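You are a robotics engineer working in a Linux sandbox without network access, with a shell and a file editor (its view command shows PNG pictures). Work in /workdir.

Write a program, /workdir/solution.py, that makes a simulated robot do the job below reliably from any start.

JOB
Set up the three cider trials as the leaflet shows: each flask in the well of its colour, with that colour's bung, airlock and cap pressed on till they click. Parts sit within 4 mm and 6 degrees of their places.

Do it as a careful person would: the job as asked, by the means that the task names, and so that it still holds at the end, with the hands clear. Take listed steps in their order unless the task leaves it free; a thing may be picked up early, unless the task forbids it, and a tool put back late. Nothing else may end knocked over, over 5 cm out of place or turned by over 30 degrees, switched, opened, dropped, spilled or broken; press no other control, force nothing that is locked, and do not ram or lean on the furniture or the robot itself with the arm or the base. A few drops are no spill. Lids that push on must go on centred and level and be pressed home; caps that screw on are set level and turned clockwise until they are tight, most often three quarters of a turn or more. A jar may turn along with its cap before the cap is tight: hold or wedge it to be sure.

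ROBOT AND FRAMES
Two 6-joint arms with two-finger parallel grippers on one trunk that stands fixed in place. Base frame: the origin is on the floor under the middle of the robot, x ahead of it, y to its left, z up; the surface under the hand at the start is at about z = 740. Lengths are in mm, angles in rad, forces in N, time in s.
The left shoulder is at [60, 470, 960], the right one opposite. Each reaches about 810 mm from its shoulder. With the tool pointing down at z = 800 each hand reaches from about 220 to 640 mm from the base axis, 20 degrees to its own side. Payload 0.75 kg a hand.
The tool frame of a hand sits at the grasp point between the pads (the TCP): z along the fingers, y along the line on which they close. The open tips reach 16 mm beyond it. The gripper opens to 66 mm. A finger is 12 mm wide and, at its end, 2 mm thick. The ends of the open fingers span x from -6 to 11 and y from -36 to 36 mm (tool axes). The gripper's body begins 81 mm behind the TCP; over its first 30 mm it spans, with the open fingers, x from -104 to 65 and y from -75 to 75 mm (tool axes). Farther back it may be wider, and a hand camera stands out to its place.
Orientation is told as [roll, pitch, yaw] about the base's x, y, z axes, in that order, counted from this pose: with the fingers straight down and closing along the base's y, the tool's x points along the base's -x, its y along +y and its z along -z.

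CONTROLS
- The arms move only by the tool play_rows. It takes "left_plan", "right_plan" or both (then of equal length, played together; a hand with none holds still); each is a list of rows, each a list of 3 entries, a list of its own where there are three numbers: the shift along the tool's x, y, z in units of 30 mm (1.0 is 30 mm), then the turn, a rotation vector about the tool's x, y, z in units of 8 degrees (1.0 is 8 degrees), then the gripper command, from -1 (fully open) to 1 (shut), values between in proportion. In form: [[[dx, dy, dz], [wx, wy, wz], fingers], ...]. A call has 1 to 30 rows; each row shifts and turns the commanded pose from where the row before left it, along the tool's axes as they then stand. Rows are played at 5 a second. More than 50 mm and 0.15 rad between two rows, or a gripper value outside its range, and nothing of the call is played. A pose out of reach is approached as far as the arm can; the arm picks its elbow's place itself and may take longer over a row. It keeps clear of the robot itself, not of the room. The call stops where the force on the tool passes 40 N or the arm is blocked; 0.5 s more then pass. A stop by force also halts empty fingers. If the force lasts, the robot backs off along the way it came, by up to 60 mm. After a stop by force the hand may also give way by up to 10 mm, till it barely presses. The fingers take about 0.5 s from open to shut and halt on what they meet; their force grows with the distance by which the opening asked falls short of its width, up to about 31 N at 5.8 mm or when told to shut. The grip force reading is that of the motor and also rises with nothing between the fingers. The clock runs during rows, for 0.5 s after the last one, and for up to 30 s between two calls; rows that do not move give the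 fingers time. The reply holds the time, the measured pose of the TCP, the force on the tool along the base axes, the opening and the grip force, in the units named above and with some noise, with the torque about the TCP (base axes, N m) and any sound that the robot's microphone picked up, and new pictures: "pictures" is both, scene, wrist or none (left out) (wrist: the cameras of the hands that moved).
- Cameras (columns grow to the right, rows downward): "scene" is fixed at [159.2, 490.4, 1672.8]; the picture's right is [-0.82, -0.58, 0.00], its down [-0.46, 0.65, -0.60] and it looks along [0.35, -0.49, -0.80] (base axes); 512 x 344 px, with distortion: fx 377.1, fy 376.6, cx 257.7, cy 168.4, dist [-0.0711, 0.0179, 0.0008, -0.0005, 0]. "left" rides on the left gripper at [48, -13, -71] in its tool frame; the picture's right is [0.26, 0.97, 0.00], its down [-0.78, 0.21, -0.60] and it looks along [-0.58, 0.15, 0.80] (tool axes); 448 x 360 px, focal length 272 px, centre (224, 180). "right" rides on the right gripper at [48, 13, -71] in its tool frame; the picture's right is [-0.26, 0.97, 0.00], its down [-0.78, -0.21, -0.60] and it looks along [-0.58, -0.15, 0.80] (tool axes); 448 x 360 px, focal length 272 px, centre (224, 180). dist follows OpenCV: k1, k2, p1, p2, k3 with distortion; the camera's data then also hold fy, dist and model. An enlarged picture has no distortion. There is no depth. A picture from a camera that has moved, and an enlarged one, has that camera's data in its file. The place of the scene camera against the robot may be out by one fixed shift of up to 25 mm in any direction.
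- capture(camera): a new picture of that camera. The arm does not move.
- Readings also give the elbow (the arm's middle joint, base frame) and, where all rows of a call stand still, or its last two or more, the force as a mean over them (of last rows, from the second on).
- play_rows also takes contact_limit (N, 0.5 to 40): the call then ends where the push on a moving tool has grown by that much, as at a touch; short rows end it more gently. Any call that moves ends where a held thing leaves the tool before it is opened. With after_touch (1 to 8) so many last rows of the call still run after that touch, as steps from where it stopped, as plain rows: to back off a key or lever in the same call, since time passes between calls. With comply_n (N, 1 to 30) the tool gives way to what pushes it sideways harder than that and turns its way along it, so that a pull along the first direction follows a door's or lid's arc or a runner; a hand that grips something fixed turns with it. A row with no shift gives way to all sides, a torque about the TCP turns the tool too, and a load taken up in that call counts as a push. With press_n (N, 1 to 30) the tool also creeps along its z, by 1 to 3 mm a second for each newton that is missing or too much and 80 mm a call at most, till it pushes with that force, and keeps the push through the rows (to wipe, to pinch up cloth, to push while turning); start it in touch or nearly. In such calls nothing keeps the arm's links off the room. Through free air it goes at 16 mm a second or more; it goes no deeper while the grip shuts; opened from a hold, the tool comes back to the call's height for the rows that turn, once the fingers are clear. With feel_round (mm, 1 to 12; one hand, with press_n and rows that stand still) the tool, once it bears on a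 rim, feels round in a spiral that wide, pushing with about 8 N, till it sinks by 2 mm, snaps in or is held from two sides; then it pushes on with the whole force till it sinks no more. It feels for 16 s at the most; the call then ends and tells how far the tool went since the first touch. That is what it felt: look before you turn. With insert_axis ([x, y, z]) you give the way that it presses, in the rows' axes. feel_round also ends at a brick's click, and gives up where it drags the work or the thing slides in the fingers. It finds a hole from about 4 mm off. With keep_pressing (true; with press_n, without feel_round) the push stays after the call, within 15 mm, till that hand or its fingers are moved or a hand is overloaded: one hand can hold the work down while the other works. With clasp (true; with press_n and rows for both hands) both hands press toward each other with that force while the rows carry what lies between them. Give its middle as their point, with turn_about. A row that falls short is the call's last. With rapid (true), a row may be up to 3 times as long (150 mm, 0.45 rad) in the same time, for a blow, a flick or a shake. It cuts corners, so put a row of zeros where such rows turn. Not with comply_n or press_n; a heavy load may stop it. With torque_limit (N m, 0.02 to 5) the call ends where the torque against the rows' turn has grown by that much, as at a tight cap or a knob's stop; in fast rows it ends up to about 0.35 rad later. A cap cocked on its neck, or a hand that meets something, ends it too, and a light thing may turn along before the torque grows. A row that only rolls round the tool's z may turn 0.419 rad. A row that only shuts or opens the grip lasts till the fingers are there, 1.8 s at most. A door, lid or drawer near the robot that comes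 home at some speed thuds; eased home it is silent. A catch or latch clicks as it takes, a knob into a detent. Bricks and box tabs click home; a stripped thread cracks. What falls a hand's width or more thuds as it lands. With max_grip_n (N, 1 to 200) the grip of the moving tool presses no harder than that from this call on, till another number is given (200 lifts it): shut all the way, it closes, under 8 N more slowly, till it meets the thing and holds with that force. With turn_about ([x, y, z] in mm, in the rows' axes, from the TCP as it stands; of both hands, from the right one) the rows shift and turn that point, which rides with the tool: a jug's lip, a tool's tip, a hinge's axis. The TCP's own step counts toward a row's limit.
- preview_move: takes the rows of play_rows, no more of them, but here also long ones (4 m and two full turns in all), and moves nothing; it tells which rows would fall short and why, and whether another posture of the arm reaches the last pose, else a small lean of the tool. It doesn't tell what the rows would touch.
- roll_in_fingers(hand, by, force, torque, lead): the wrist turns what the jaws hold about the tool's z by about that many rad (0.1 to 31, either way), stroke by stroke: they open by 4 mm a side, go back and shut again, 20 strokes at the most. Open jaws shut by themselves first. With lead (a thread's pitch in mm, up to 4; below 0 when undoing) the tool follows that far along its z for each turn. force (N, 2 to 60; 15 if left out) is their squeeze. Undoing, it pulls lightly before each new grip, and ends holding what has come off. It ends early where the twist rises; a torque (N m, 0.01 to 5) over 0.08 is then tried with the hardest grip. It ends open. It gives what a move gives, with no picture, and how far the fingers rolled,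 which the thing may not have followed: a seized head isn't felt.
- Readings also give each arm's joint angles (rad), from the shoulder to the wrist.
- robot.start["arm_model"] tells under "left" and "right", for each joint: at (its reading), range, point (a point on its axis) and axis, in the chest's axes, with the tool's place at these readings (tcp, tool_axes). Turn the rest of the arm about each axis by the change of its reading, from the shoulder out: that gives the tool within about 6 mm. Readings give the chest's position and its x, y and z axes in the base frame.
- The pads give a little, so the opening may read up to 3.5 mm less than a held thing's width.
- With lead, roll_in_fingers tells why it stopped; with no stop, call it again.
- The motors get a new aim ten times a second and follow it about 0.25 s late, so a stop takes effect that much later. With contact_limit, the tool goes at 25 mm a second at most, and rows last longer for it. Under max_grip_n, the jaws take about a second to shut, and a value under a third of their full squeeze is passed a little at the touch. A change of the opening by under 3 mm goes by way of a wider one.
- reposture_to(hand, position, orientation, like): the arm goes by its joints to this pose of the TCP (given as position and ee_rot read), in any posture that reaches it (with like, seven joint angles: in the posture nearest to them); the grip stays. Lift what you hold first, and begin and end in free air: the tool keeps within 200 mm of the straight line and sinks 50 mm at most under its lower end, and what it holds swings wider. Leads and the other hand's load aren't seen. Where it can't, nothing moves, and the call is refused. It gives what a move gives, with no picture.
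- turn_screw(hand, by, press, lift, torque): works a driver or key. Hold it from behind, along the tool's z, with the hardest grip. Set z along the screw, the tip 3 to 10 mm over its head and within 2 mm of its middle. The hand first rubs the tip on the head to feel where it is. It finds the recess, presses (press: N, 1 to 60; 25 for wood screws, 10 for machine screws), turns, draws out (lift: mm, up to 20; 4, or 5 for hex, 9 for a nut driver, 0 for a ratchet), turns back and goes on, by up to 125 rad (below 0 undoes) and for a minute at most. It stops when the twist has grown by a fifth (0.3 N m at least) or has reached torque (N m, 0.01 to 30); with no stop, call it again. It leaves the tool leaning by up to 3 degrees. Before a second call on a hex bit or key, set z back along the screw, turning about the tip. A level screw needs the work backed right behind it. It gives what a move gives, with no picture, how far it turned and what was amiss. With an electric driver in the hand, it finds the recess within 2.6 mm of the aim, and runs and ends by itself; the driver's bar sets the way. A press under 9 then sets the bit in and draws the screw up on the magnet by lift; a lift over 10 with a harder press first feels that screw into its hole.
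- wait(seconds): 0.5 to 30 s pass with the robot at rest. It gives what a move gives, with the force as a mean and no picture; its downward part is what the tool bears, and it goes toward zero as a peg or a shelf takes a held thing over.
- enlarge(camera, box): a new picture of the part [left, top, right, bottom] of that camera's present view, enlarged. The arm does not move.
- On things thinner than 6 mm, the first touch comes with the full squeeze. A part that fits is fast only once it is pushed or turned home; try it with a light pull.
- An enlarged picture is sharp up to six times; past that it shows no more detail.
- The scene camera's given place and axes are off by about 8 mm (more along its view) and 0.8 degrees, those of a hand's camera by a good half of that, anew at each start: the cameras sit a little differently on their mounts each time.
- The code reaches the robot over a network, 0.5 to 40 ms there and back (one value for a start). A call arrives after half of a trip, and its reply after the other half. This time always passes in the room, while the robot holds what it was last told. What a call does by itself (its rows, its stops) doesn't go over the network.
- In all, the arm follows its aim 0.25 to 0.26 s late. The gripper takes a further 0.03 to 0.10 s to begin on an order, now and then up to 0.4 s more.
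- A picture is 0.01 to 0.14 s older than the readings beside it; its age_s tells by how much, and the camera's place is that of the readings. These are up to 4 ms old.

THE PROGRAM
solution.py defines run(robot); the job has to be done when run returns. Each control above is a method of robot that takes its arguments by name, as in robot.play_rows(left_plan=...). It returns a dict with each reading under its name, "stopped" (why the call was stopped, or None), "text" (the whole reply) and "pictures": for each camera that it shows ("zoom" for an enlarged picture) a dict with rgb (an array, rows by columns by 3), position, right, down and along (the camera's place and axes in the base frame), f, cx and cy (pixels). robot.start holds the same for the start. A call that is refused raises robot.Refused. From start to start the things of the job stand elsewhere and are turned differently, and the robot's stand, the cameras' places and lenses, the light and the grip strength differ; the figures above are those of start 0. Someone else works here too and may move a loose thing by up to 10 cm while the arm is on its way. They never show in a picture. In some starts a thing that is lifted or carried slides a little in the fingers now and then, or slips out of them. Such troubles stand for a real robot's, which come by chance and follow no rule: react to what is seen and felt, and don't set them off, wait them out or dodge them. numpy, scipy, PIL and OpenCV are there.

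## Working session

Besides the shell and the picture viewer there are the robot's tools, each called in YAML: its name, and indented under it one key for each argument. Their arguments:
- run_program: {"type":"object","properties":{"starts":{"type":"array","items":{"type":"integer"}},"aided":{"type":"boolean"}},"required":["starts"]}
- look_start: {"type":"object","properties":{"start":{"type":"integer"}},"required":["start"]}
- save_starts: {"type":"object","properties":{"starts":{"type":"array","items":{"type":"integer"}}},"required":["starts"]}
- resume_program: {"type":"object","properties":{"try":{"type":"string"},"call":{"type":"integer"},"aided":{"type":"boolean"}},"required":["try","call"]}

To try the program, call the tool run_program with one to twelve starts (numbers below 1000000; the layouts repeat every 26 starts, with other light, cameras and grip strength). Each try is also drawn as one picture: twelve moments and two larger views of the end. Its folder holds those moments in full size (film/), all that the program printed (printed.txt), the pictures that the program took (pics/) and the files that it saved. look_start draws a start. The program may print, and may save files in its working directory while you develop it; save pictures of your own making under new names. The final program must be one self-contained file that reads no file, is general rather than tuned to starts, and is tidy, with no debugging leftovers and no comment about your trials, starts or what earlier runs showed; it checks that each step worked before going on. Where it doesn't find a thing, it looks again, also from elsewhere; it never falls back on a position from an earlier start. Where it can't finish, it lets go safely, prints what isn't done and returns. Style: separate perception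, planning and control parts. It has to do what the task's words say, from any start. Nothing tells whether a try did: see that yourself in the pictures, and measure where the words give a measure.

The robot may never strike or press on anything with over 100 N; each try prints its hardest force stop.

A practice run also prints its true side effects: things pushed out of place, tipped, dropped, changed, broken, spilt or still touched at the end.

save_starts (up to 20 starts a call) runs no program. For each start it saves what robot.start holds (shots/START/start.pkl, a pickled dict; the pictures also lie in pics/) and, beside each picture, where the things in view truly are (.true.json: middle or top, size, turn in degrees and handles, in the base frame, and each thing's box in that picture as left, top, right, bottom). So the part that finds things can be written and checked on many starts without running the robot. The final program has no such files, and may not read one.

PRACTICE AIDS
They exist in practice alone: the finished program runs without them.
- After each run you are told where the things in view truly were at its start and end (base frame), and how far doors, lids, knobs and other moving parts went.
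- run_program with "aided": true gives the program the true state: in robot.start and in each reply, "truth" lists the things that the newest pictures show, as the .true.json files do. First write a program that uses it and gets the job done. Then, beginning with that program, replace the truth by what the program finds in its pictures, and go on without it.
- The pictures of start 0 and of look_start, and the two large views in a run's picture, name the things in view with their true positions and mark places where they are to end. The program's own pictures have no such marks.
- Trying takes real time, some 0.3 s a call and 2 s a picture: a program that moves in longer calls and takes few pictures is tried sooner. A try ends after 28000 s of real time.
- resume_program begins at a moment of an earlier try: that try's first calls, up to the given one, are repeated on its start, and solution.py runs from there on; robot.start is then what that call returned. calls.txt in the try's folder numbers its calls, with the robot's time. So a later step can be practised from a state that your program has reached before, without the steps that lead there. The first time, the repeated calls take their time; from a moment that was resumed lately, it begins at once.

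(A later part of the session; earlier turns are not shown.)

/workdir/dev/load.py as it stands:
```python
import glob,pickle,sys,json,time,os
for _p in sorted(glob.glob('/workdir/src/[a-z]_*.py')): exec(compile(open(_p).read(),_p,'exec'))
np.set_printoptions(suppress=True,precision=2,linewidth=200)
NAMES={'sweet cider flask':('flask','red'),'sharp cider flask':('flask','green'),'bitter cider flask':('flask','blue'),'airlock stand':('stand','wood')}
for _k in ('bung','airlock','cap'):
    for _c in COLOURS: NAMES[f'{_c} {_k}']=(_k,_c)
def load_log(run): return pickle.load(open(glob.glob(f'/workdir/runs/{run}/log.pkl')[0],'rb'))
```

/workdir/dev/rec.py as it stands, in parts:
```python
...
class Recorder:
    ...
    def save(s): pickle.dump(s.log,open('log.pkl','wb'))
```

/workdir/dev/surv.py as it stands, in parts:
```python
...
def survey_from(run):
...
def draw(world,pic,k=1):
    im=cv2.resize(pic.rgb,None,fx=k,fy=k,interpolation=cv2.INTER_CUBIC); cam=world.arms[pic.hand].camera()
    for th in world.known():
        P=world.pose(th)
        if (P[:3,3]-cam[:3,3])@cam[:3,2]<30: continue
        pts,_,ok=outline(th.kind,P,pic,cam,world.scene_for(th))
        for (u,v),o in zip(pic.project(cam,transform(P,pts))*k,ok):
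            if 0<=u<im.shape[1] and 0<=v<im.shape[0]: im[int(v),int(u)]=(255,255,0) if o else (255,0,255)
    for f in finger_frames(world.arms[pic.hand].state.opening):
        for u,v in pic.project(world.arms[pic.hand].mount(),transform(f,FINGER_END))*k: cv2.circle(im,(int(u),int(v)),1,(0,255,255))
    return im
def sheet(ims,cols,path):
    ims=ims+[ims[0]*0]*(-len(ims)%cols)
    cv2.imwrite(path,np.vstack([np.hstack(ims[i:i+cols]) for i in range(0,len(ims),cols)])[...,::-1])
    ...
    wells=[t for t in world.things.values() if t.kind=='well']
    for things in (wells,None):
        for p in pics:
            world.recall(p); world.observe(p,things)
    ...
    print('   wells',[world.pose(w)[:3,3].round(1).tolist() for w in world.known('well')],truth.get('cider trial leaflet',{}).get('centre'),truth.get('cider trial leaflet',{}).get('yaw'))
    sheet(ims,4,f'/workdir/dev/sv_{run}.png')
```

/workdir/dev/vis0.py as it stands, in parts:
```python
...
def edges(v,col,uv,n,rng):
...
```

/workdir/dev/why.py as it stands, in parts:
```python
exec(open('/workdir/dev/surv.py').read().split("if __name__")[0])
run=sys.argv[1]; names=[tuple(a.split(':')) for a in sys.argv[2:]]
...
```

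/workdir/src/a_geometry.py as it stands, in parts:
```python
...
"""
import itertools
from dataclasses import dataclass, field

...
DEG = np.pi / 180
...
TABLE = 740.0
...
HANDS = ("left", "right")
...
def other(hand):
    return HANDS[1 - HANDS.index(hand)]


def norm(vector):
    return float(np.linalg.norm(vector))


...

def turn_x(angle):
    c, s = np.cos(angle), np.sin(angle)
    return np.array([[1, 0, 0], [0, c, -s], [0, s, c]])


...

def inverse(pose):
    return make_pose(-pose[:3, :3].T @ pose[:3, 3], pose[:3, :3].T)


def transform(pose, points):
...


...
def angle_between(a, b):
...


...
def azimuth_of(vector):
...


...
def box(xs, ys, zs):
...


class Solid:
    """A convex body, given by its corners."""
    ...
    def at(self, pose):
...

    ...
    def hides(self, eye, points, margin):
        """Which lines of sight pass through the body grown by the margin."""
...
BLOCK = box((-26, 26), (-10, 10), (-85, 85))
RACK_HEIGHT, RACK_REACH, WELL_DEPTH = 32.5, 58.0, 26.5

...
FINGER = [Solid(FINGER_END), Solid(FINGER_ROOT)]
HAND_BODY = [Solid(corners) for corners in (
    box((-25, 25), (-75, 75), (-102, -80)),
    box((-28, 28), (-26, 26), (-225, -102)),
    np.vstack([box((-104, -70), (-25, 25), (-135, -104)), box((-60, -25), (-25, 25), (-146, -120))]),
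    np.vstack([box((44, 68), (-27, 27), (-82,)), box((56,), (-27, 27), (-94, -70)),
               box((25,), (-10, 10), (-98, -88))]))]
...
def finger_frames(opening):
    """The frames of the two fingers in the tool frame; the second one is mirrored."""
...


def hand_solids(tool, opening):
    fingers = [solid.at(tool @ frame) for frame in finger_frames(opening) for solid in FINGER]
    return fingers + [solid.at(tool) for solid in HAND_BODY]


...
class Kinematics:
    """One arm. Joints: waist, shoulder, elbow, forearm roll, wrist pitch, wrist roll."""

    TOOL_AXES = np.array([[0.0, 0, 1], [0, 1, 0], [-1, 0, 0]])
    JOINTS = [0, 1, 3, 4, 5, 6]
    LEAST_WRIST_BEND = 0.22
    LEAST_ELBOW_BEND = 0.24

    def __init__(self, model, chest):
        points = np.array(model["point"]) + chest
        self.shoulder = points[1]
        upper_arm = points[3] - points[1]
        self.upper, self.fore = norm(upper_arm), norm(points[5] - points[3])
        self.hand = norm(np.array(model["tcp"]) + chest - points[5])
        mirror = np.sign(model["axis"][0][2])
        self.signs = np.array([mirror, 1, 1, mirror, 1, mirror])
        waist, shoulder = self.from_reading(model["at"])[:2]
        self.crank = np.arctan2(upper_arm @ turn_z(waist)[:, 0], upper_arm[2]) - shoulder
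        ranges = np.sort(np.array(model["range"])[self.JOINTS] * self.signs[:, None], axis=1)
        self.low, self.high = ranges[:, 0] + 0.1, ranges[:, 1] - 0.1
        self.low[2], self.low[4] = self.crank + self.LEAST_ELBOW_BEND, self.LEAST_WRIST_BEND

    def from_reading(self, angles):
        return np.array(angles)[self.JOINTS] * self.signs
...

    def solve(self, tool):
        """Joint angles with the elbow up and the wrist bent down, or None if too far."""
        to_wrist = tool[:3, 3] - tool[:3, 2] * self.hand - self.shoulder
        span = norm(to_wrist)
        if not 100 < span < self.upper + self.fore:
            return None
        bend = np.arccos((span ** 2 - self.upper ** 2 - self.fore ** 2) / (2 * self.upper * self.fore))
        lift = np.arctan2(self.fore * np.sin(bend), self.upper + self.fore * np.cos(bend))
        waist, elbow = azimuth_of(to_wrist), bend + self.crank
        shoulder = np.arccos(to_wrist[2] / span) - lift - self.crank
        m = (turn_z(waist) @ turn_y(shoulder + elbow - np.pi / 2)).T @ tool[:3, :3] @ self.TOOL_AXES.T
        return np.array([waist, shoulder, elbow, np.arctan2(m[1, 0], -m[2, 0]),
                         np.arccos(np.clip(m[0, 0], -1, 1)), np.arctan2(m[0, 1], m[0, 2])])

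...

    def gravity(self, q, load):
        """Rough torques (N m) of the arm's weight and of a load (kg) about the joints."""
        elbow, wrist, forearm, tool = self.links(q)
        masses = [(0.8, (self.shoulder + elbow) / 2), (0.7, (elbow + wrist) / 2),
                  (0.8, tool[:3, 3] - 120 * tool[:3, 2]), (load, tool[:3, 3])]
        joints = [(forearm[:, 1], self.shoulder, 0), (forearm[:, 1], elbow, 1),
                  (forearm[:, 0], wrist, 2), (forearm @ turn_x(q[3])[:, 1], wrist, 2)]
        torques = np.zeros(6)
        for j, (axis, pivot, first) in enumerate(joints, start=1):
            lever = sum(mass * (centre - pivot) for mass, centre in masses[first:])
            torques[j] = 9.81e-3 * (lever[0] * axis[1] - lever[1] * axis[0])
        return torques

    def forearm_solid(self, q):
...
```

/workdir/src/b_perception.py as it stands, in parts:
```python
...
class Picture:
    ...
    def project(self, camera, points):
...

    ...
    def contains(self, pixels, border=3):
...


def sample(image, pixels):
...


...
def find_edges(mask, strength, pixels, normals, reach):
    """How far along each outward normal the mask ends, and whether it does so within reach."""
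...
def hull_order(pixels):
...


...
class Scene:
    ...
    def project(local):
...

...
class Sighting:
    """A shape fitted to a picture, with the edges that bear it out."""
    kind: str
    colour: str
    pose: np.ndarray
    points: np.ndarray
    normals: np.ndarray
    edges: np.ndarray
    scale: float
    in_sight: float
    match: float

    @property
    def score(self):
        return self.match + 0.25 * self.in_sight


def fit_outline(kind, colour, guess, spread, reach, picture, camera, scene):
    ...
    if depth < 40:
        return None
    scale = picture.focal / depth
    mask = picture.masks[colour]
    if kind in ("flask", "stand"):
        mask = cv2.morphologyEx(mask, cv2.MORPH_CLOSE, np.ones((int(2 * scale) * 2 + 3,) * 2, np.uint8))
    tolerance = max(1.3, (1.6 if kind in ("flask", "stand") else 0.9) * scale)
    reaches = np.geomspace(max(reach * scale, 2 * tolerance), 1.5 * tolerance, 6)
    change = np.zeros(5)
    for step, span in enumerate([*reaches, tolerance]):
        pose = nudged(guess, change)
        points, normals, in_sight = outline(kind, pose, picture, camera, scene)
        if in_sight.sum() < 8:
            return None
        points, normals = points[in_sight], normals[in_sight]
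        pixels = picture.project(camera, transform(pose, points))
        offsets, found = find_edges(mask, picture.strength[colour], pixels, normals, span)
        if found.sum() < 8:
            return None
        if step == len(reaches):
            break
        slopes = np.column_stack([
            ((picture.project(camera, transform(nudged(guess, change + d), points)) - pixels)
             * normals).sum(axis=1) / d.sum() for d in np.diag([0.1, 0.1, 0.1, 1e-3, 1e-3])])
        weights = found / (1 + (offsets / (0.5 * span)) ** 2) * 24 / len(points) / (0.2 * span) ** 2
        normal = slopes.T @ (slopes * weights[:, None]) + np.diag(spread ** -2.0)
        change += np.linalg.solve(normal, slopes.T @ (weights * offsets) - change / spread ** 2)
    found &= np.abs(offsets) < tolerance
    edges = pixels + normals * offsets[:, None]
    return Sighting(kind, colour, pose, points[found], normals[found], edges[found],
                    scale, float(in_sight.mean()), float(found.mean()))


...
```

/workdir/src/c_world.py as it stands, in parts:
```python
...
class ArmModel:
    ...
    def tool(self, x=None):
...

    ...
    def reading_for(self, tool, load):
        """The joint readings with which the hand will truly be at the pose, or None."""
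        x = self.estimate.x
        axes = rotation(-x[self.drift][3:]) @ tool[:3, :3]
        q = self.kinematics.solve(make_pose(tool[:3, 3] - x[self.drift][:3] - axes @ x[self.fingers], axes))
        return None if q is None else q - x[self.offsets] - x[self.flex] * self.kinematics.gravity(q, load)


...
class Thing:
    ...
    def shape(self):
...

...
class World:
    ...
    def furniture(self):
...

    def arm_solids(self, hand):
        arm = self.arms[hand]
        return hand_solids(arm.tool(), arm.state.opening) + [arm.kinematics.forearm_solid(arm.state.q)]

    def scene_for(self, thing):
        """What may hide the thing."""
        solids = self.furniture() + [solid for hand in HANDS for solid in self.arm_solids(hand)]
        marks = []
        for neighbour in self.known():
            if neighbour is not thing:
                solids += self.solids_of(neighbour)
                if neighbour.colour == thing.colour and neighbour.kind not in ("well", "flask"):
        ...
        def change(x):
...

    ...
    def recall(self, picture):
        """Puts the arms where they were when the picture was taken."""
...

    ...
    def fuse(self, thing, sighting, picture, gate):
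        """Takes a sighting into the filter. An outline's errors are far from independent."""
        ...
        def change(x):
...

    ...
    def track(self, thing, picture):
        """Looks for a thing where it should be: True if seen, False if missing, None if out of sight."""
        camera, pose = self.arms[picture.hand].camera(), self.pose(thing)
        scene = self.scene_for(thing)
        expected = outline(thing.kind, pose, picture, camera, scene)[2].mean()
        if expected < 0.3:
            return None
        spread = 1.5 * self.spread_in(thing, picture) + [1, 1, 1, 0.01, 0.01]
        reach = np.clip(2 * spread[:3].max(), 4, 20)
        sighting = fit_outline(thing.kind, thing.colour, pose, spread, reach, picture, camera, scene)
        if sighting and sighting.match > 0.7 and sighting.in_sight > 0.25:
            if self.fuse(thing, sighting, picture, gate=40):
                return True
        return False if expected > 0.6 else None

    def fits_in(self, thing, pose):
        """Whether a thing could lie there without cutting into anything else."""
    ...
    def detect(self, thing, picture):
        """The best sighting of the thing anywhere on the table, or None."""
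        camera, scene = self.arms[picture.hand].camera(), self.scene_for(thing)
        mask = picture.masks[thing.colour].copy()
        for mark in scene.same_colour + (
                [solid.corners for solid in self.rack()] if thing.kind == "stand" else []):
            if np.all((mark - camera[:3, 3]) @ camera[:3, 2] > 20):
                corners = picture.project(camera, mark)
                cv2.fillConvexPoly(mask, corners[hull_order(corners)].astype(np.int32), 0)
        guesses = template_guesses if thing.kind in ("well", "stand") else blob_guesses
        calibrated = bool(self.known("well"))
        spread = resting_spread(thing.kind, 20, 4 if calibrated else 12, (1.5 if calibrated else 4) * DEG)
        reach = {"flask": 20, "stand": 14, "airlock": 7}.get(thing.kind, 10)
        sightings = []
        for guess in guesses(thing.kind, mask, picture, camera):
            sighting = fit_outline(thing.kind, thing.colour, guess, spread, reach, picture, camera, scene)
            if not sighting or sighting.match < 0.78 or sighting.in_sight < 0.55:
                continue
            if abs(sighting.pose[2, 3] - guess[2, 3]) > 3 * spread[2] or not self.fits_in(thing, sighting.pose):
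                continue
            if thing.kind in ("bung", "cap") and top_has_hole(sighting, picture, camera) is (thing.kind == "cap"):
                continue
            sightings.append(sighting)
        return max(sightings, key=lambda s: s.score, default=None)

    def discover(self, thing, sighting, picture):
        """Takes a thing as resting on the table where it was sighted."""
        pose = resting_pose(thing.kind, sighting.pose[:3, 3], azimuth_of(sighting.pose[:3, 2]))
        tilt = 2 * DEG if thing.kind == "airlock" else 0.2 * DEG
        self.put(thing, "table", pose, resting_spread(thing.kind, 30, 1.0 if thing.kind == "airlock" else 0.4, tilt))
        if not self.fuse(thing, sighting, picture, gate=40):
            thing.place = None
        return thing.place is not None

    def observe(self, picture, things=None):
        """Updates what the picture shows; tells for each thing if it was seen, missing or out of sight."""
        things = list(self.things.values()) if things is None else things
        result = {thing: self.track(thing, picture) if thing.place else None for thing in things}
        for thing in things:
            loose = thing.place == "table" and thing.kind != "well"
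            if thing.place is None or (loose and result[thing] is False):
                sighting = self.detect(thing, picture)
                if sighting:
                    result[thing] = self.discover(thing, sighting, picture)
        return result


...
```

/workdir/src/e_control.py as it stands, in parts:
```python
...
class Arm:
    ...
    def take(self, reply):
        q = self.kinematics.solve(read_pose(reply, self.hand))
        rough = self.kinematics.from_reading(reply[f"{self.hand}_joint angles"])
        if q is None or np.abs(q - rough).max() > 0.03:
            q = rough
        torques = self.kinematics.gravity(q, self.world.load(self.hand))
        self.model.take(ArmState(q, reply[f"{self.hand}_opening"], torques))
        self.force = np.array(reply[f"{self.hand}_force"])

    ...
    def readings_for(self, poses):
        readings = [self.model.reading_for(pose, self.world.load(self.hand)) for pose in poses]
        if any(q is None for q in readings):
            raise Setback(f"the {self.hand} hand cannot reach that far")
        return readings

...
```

```bash
cd /workdir; python - <<'E'
p='src/a_geometry.py'; s=open(p).read()
a=s.index('    def solve(self, tool):'); b=s.index('    def gravity(')
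s=s[:a]+'''    def solve(self, tools):
        """Joint angles with the elbow up and the wrist bent down; NaN where a pose is too far."""
        to_wrist = tools[..., :3, 3] - tools[..., :3, 2] * self.hand - self.shoulder
        span = np.linalg.norm(to_wrist, axis=-1)
        span = np.where((span > 100) & (span < self.upper + self.fore), span, np.nan)
        bend = np.arccos((span ** 2 - self.upper ** 2 - self.fore ** 2) / (2 * self.upper * self.fore))
        lift = np.arctan2(self.fore * np.sin(bend), self.upper + self.fore * np.cos(bend))
        waist, elbow = np.arctan2(to_wrist[..., 1], to_wrist[..., 0]), bend + self.crank
        shoulder = np.arccos(to_wrist[..., 2] / span) - lift - self.crank
        forearm = turn_z(waist) @ turn_y(shoulder + elbow - np.pi / 2)
        m = np.swapaxes(forearm, -1, -2) @ tools[..., :3, :3] @ self.TOOL_AXES.T
        return np.stack([waist, shoulder, elbow, np.arctan2(m[..., 1, 0], -m[..., 2, 0]),
                         np.arccos(np.clip(m[..., 0, 0], -1, 1)), np.arctan2(m[..., 0, 1], m[..., 0, 2])], axis=-1)

    def allows(self, q):
        """Whether postures keep clear of the joints' ends and of singularities."""
        return np.all((q >= self.low) & (q <= self.high), axis=-1)

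'''+s[b:]
a=s.index('def turn_x('); b=s.index('def inverse(')
s=s[:a]+'''def turn_about(axis, angles):
    """Rotation matrices about a coordinate axis."""
    i, j = (axis + 1) % 3, (axis + 2) % 3
    matrices = np.zeros(np.shape(angles) + (3, 3))
    matrices[..., axis, axis] = 1
    matrices[..., i, i] = matrices[..., j, j] = np.cos(angles)
    matrices[..., j, i] = np.sin(angles)
    matrices[..., i, j] = -matrices[..., j, i]
    return matrices


turn_x, turn_y, turn_z = (functools.partial(turn_about, axis) for axis in range(3))


def make_pose(position=np.zeros(3), axes=np.eye(3)):
    pose = np.zeros(np.broadcast_shapes(np.shape(position)[:-1], axes.shape[:-2]) + (4, 4))
    pose[..., :3, :3], pose[..., :3, 3], pose[..., 3, 3] = axes, position, 1
    return pose


'''+s[b:]
s=s.replace('import itertools\n','import functools\nimport itertools\n')
s=s.replace('''        self.low[2], self.low[4] = self.crank + self.LEAST_ELBOW_BEND, self.LEAST_WRIST_BEND
''','''        self.low[2], self.low[4] = self.crank + self.LEAST_ELBOW_BEND, self.LEAST_WRIST_BEND
        self.low[3], self.high[3] = -self.MOST_FOREARM_ROLL, self.MOST_FOREARM_ROLL
''').replace('''    LEAST_ELBOW_BEND = 0.24
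''','''    LEAST_ELBOW_BEND = 0.26
    MOST_FOREARM_ROLL = 2.0
''')
s=s.replace('''def hand_solids(tool, opening):
    fingers = [solid.at(tool @ frame) for frame in finger_frames(opening) for solid in FINGER]
    return fingers + [solid.at(tool) for solid in HAND_BODY]
''','''def finger_solids(tool, opening):
    return [solid.at(tool @ frame) for frame in finger_frames(opening) for solid in FINGER]
''')
s=s.replace('''RACK_HEIGHT, RACK_REACH''','''LEAFLET_WIDTH, LEAFLET_HEIGHT, LEAFLET_DEPTH, LEAFLET_LEAN = 420.0, 265.0, 193.0, 27 * DEG
RACK_HEIGHT, RACK_REACH''')
open(p,'w').write(s)

p='src/e_control.py'; s=open(p).read()
s=s.replace("if q is None or np.abs(q - rough).max() > 0.03:","if not np.abs(q - rough).max() < 0.03:")
s=s.replace("if any(q is None for q in readings):","if np.isnan(readings).any():")
open(p,'w').write(s)

p='src/c_world.py'; s=open(p).read()
s=s.replace("at the pose, or None.","at the pose.").replace("return None if q is None else q - x","return q - x")
s=s.replace('''        arm = self.arms[hand]
        return hand_solids(arm.tool(), arm.state.opening) + [arm.kinematics.forearm_solid(arm.state.q)]

    def scene_for(self, thing):
        """What may hide the thing."""
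        solids = self.furniture() + [solid for hand in HANDS for solid in self.arm_solids(hand)]
''','''        arm = self.arms[hand]
        return (finger_solids(arm.tool(), arm.state.opening) + [solid.at(arm.tool()) for solid in HAND_BODY]
                + [arm.kinematics.forearm_solid(arm.state.q)])

    def scene_for(self, thing, hand, tool=None):
        """What may hide the thing from a hand's camera."""
        arm = self.arms[hand]
        solids = self.furniture() + self.arm_solids(other(hand))
        solids += finger_solids(arm.tool() if tool is None else tool, arm.state.opening)
''')
s=s.replace('self.scene_for(thing)','self.scene_for(thing, picture.hand)')
s=s.replace('''            if abs(sighting.pose[2, 3] - guess[2, 3]) > 3 * spread[2] or not self.fits_in(thing, sighting.pose):''','''            if abs(sighting.swelling) > 0.8 + 0.6 * sighting.scale or not self.fits_in(thing, sighting.pose):''')
s=s.replace('''                if sighting:
                    result[thing] = self.discover(thing, sighting, picture)''','''                if sighting:
                    result[thing] = self.discover(thing, sighting, picture)''')
s=s.replace('''        """Takes a thing as resting on the table where it was sighted."""
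''','''        """Takes a thing as resting on the table where it was sighted."""
        if thing.place == "table" and angle_between(sighting.pose[:3, 2], self.pose(thing)[:3, 2]) < 0.3:
            if self.fuse(thing, sighting, picture, gate=25):
                return True
''')
s=s.replace('''            loose = thing.place == "table" and thing.kind != "well"
            if thing.place is None or (loose and result[thing] is False):''','''            if thing.place is None or (thing.place == "table" and result[thing] is False):''')
open(p,'w').write(s)

p='src/b_perception.py'; s=open(p).read()
s=s.replace('''    change = np.zeros(5)
    for step''','''    change, spread = np.zeros(6), np.append(spread, 0.6 + 0.3 * scale)
    for step''')
s=s.replace('''        pixels = picture.project(camera, transform(pose, points))
        offsets, found = find_edges(mask, picture.strength[colour], pixels, normals, span)''','''        pixels = picture.project(camera, transform(pose, points))
        offsets, found = find_edges(mask, picture.strength[colour], pixels + normals * change[5], normals, span)''')
s=s.replace('''             * normals).sum(axis=1) / d.sum() for d in np.diag([0.1, 0.1, 0.1, 1e-3, 1e-3])])''','''             * normals).sum(axis=1) / d.sum() for d in np.diag([0.1, 0.1, 0.1, 1e-3, 1e-3, 0])[:5]]
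            + [np.ones(len(points))])''')
s=s.replace('''    edges = pixels + normals * offsets[:, None]
    return Sighting(kind, colour, pose, points[found], normals[found], edges[found],
                    scale, float(in_sight.mean()), float(found.mean()))''','''    edges = pixels + normals * (offsets + change[5])[:, None]
    vividness = sample(picture.strength[colour], edges - normals * 2.5 * scale).mean()
    return Sighting(kind, colour, pose, points[found], normals[found], edges[found],
                    scale, change[5], in_sight.mean(), found.mean(), vividness)''')
s=s.replace('''    scale: float
    in_sight: float
    match: float
''','''    scale: float
    swelling: float
    in_sight: float
    match: float
    vividness: float
''').replace("return self.match + 0.25 * self.in_sight","return self.match + 0.25 * self.in_sight + self.vividness")
s+='''

def triangulate(shots):
    """Points in space from the features that pairs of pictures share; shots are (picture, camera)."""
    sift, matcher = cv2.SIFT_create(), cv2.BFMatcher()
    features = []
    for picture, camera in shots:
        keys, descriptors = sift.detectAndCompute(cv2.cvtColor(picture.rgb, cv2.COLOR_RGB2GRAY), None)
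        if len(keys) > 10:
            rays = picture.rays(camera, np.array([key.pt for key in keys]) + 0.5)
            features.append((camera[:3, 3], rays / np.linalg.norm(rays, axis=1, keepdims=True), descriptors))
    points = []
    for (eye_a, rays_a, seen_a), (eye_b, rays_b, seen_b) in itertools.combinations(features, 2):
        for best, second in matcher.knnMatch(seen_a, seen_b, k=2):
            a, b = rays_a[best.queryIdx], rays_b[best.trainIdx]
            if best.distance < 0.8 * second.distance and a @ b < np.cos(8 * DEG):
                lengths = np.linalg.solve([[1, -a @ b], [a @ b, -1]], [(eye_b - eye_a) @ a, (eye_b - eye_a) @ b])
                ends = eye_a + a * lengths[0], eye_b + b * lengths[1]
                if lengths.min() > 120 and norm(ends[0] - ends[1]) < 5:
                    points.append(np.mean(ends, axis=0))
    return np.reshape(points, (-1, 3))


def find_leaflet(points):
    """The leaning sheet on which most of the raised points lie, as a solid, or None."""
    points = points[(points[:, 2] > TABLE + 15) & (points[:, 2] < TABLE + LEAFLET_HEIGHT)]
    if len(points) < 15:
        return None
    fits = []
    for yaw in np.arange(-35, 35.1, 0.5) * DEG:
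        local = points @ turn_z(yaw)
        feet = local[:, 0] - (local[:, 2] - TABLE) * np.tan(LEAFLET_LEAN)
        votes = np.exp(-0.5 * ((feet[:, None] - feet) / 4) ** 2)
        on_sheet = votes[votes.sum(axis=1).argmax()] > 0.2
        fits.append((votes.sum(axis=1).max(), yaw, np.median(feet[on_sheet]), local[on_sheet, 1]))
    strength, yaw, foot, along = max(fits, key=lambda fit: fit[0])
    if strength < 12:
        return None
    first, last = np.percentile(along, [2, 98])
    sides = (min(last + 15 - LEAFLET_WIDTH, first - 15), max(first - 15 + LEAFLET_WIDTH, last + 15))
    top = box((foot + LEAFLET_HEIGHT * np.tan(LEAFLET_LEAN),), sides, (TABLE + LEAFLET_HEIGHT,))
    return Solid(np.vstack([box((foot, foot + LEAFLET_DEPTH), sides, (TABLE,)), top]) @ turn_z(yaw).T)
'''
open(p,'w').write(s)
p='dev/surv.py'; s=open(p).read()
s=s.replace('world.scene_for(th)','world.scene_for(th,pic.hand)')
s=s.replace('''    for things in (wells,None):
        for p in pics:''','''    for things in (wells,wells,None):
        if things is None:
            shots=[]
            for p in pics: world.recall(p); shots.append((p,world.arms[p.hand].camera()))
            pts=triangulate(shots); world.leaflet=find_leaflet(pts); np.save(f'/workdir/dev/pts_{run}.npy',pts)
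        for p in pics:''')
s=s.replace('''    return im
''','''    for sol in world.furniture():
        if np.all((sol.corners-cam[:3,3])@cam[:3,2]>20):
            px=pic.project(cam,sol.corners)*k; cv2.polylines(im,[px[hull_order(px)].astype(np.int32)],True,(0,255,255))
    return im
''')
s=s.replace("    sheet(ims,4","    if world.leaflet: c=world.leaflet.corners; print('   leaflet',len(pts),c[:4].mean(0),azimuth_of(c[0]-c[1])/DEG,norm(c[0]-c[1]))\n    sheet(ims,4")
open(p,'w').write(s)
E
python dev/surv.py $(ls runs | grep 007)
```

```text
007_start0 10s red flask:MISSING gf:5 blue flask:MISSING rb:6 ra:8@-178 rc:6 gb:7 ga:5@0 gc:8 bb:5 ba:5@-0 bc:7 ws:7
   wells [[540.2, -46.7, 772.3], [539.6, 62.8, 772.3], [540.7, -156.3, 772.3]] [807.0, -11.0, 873.0] -89.0
   leaflet 467 [802.7  -13.65 740.  ] -89.0 444.54153533120444
007_start12 10s rf:6 green flask:MISSING blue flask:MISSING rb:4 ra:5@1 rc:4 gb:4 ga:5@0 gc:5 bb:5 ba:431@-106 bc:5 ws:5
   wells [[539.5, -150.0, 772.3], [539.7, -40.3, 772.3], [539.1, -259.7, 772.4]] [854.0, -78.0, 873.0] -73.0
   leaflet 455 [846.06 -71.28 740.  ] -73.5 428.5065170185269
007_start13 8s red flask:MISSING green flask:MISSING blue flask:MISSING rb:4 ra:3@-0 rc:4 gb:4 ga:4@0 gc:3 bb:2 ba:4@180 bc:3 ws:4
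   wells [[544.7, -196.3, 772.3], [544.1, -86.7, 772.4], [545.0, -305.8, 772.4]] [846.0, -305.0, 873.0] -99.0
   leaflet 215 [ 848.77 -277.84  740.  ] -100.00000000000001 476.6335120174218
007_start16 10s rf:8 green flask:MISSING blue flask:MISSING rb:1 ra:7@-2 rc:5 gb:5 ga:4@-0 gc:6 bb:3 ba:6@0 bc:8 ws:5
   wells [[487.8, -201.1, 772.4], [489.2, -91.5, 772.0], [486.4, -310.7, 772.5]] [716.0, -263.0, 873.0] -90.0
   leaflet 466 [ 708.09 -264.84  740.  ] -90.5 424.7570927260924
007_start17 9s red flask:MISSING green flask:MISSING blue flask:MISSING rb:3 ra:2@0 rc:3 gb:3 ga:2@-1 gc:2 bb:3 ba:3@-0 bc:3 ws:3
   wells [[492.0, 101.1, 772.5], [492.2, 210.8, 772.4], [492.0, -8.5, 772.4]] [790.0, 117.0, 873.0] -80.0
   leaflet 394 [789.11 111.24 740.  ] -80.0 444.3214334189091
007_start2 10s rf:4 green flask:MISSING blue flask:MISSING rb:5 ra:6@-1 rc:5 gb:5 ga:5@-0 gc:4 bb:4 ba:4@1 bc:3 ws:6
   wells [[490.7, -98.9, 772.3], [490.5, 10.7, 772.2], [491.0, -208.5, 772.3]] [800.0, -45.0, 873.0] -95.0
   leaflet 457 [796.49 -51.48 740.  ] -94.0 442.3716090532879
007_start20 10s red flask:MISSING green flask:MISSING bf:4 rb:5 ra:5@-0 rc:5 gb:3 ga:5@1 gc:3 bb:5 ba:6@180 bc:4 ws:6
   wells [[541.0, -48.6, 772.3], [540.6, 61.0, 772.3], [541.5, -158.1, 772.3]] [830.0, -58.0, 873.0] -89.0
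   leaflet 459 [825.61 -58.18 740.  ] -89.00000000000001 434.08843406599414
007_start23 8s red flask:MISSING green flask:MISSING blue flask:MISSING rb:2 ra:3@0 rc:3 gb:2 ga:5@-1 gc:3 bb:3 ba:1@0 bc:2 ws:3
   wells [[492.3, -1.5, 772.4], [492.8, 108.0, 772.3], [491.8, -111.1, 772.4]] [811.0, -23.0, 873.0] -94.0
   leaflet 286 [808.27 -23.39 740.  ] -94.5 437.11844528685896
007_start3 6s red flask:MISSING gf:7 bf:6 rb:2 ra:5@-1 rc:7 gb:8 ga:6@1 gc:3 bb:6 ba:5@1 bc:2 ws:7
   wells [[495.0, 96.1, 772.4], [496.6, 205.7, 772.4], [493.3, -13.5, 772.4]] [779.0, 90.0, 873.0] -89.0
   leaflet 377 [790.29  96.01 740.  ] -87.0 430.35486265361476
007_start5 8s red flask:MISSING green flask:MISSING blue flask:MISSING rb:8 ra:8@0 rc:6 gb:10 ga:8@1 gc:7 bb:9 ba:9@1 bc:9 ws:9
   wells [[488.7, -98.0, 772.3], [487.9, 11.6, 772.3], [489.4, -207.7, 772.4]] [791.0, -93.0, 873.0] -95.0
   leaflet 411 [799.49 -11.84 740.  ] -96.5 600.3290927614237
007_start8 7s red flask:MISSING green flask:MISSING blue flask:MISSING rb:4 ra:4@0 rc:5 gb:2 ga:4@1 gc:2 bb:3 ba:7@-0 bc:3 ws:4
   wells [[546.4, 148.7, 772.4], [547.3, 258.5, 772.3], [545.6, 39.1, 772.5]] [856.0, 170.0, 873.0] -91.0
   leaflet 368 [854.89 152.87 740.  ] -90.0 462.24274117882993
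007_start9 9s rf:7 gf:6 blue flask:MISSING rb:7 ra:7@-178 rc:8 gb:7 ga:7@-180 gc:8 bb:8 ba:6@-1 blue cap:MISSING ws:7
   wells [[502.0, 0.2, 772.4], [502.2, 109.9, 772.2], [501.8, -109.4, 772.4]] [795.0, 48.0, 873.0] -95.0
   leaflet 447 [801.73  45.95 740.  ] -94.50000000000001 436.718551263687
```

```bash
cd /workdir; cat > dev/crops.py <<'E'
exec(open('/workdir/dev/surv.py').read().split("if __name__")[0])
ims=[]
for run,name in (('007_start0','red airlock'),('007_start9','green airlock'),('007_start13','blue airlock'),('007_start12','blue airlock'),('007_start13','sweet cider flask'),('007_start13','bitter cider flask')):
    world,pics,truth=survey_from(run); wells=[t for t in world.things.values() if t.kind=='well']
    for p in pics: world.recall(p); world.observe(p,wells)
    row=[];msk=[]
    for p in pics:
        world.recall(p); cam=world.arms[p.hand].camera(); c=np.array(truth[name]['centre']); u=p.project(cam,c)
        if p.contains(u,25) and not any(s.hides(cam[:3,3],c[None],0)[0] for s in finger_solids(world.arms[p.hand].tool(),66)) and len(row)<4:
            n=100 if 'flask' in name else 66
            f=lambda im:cv2.resize(cv2.getRectSubPix(im,(n,n),tuple(map(float,u))),(200,200),interpolation=cv2.INTER_NEAREST)
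            row+=[f(p.rgb)]; msk+=[f(np.dstack([p.masks[NAMES[name][1]]*255]*3))]
    z=[np.zeros((200,200,3),np.uint8)]*(4-len(row)); ims+=row+z+msk+z
sheet(ims,8,'/workdir/dev/m.png')
E
python dev/crops.py
```

```text
(no output)
```

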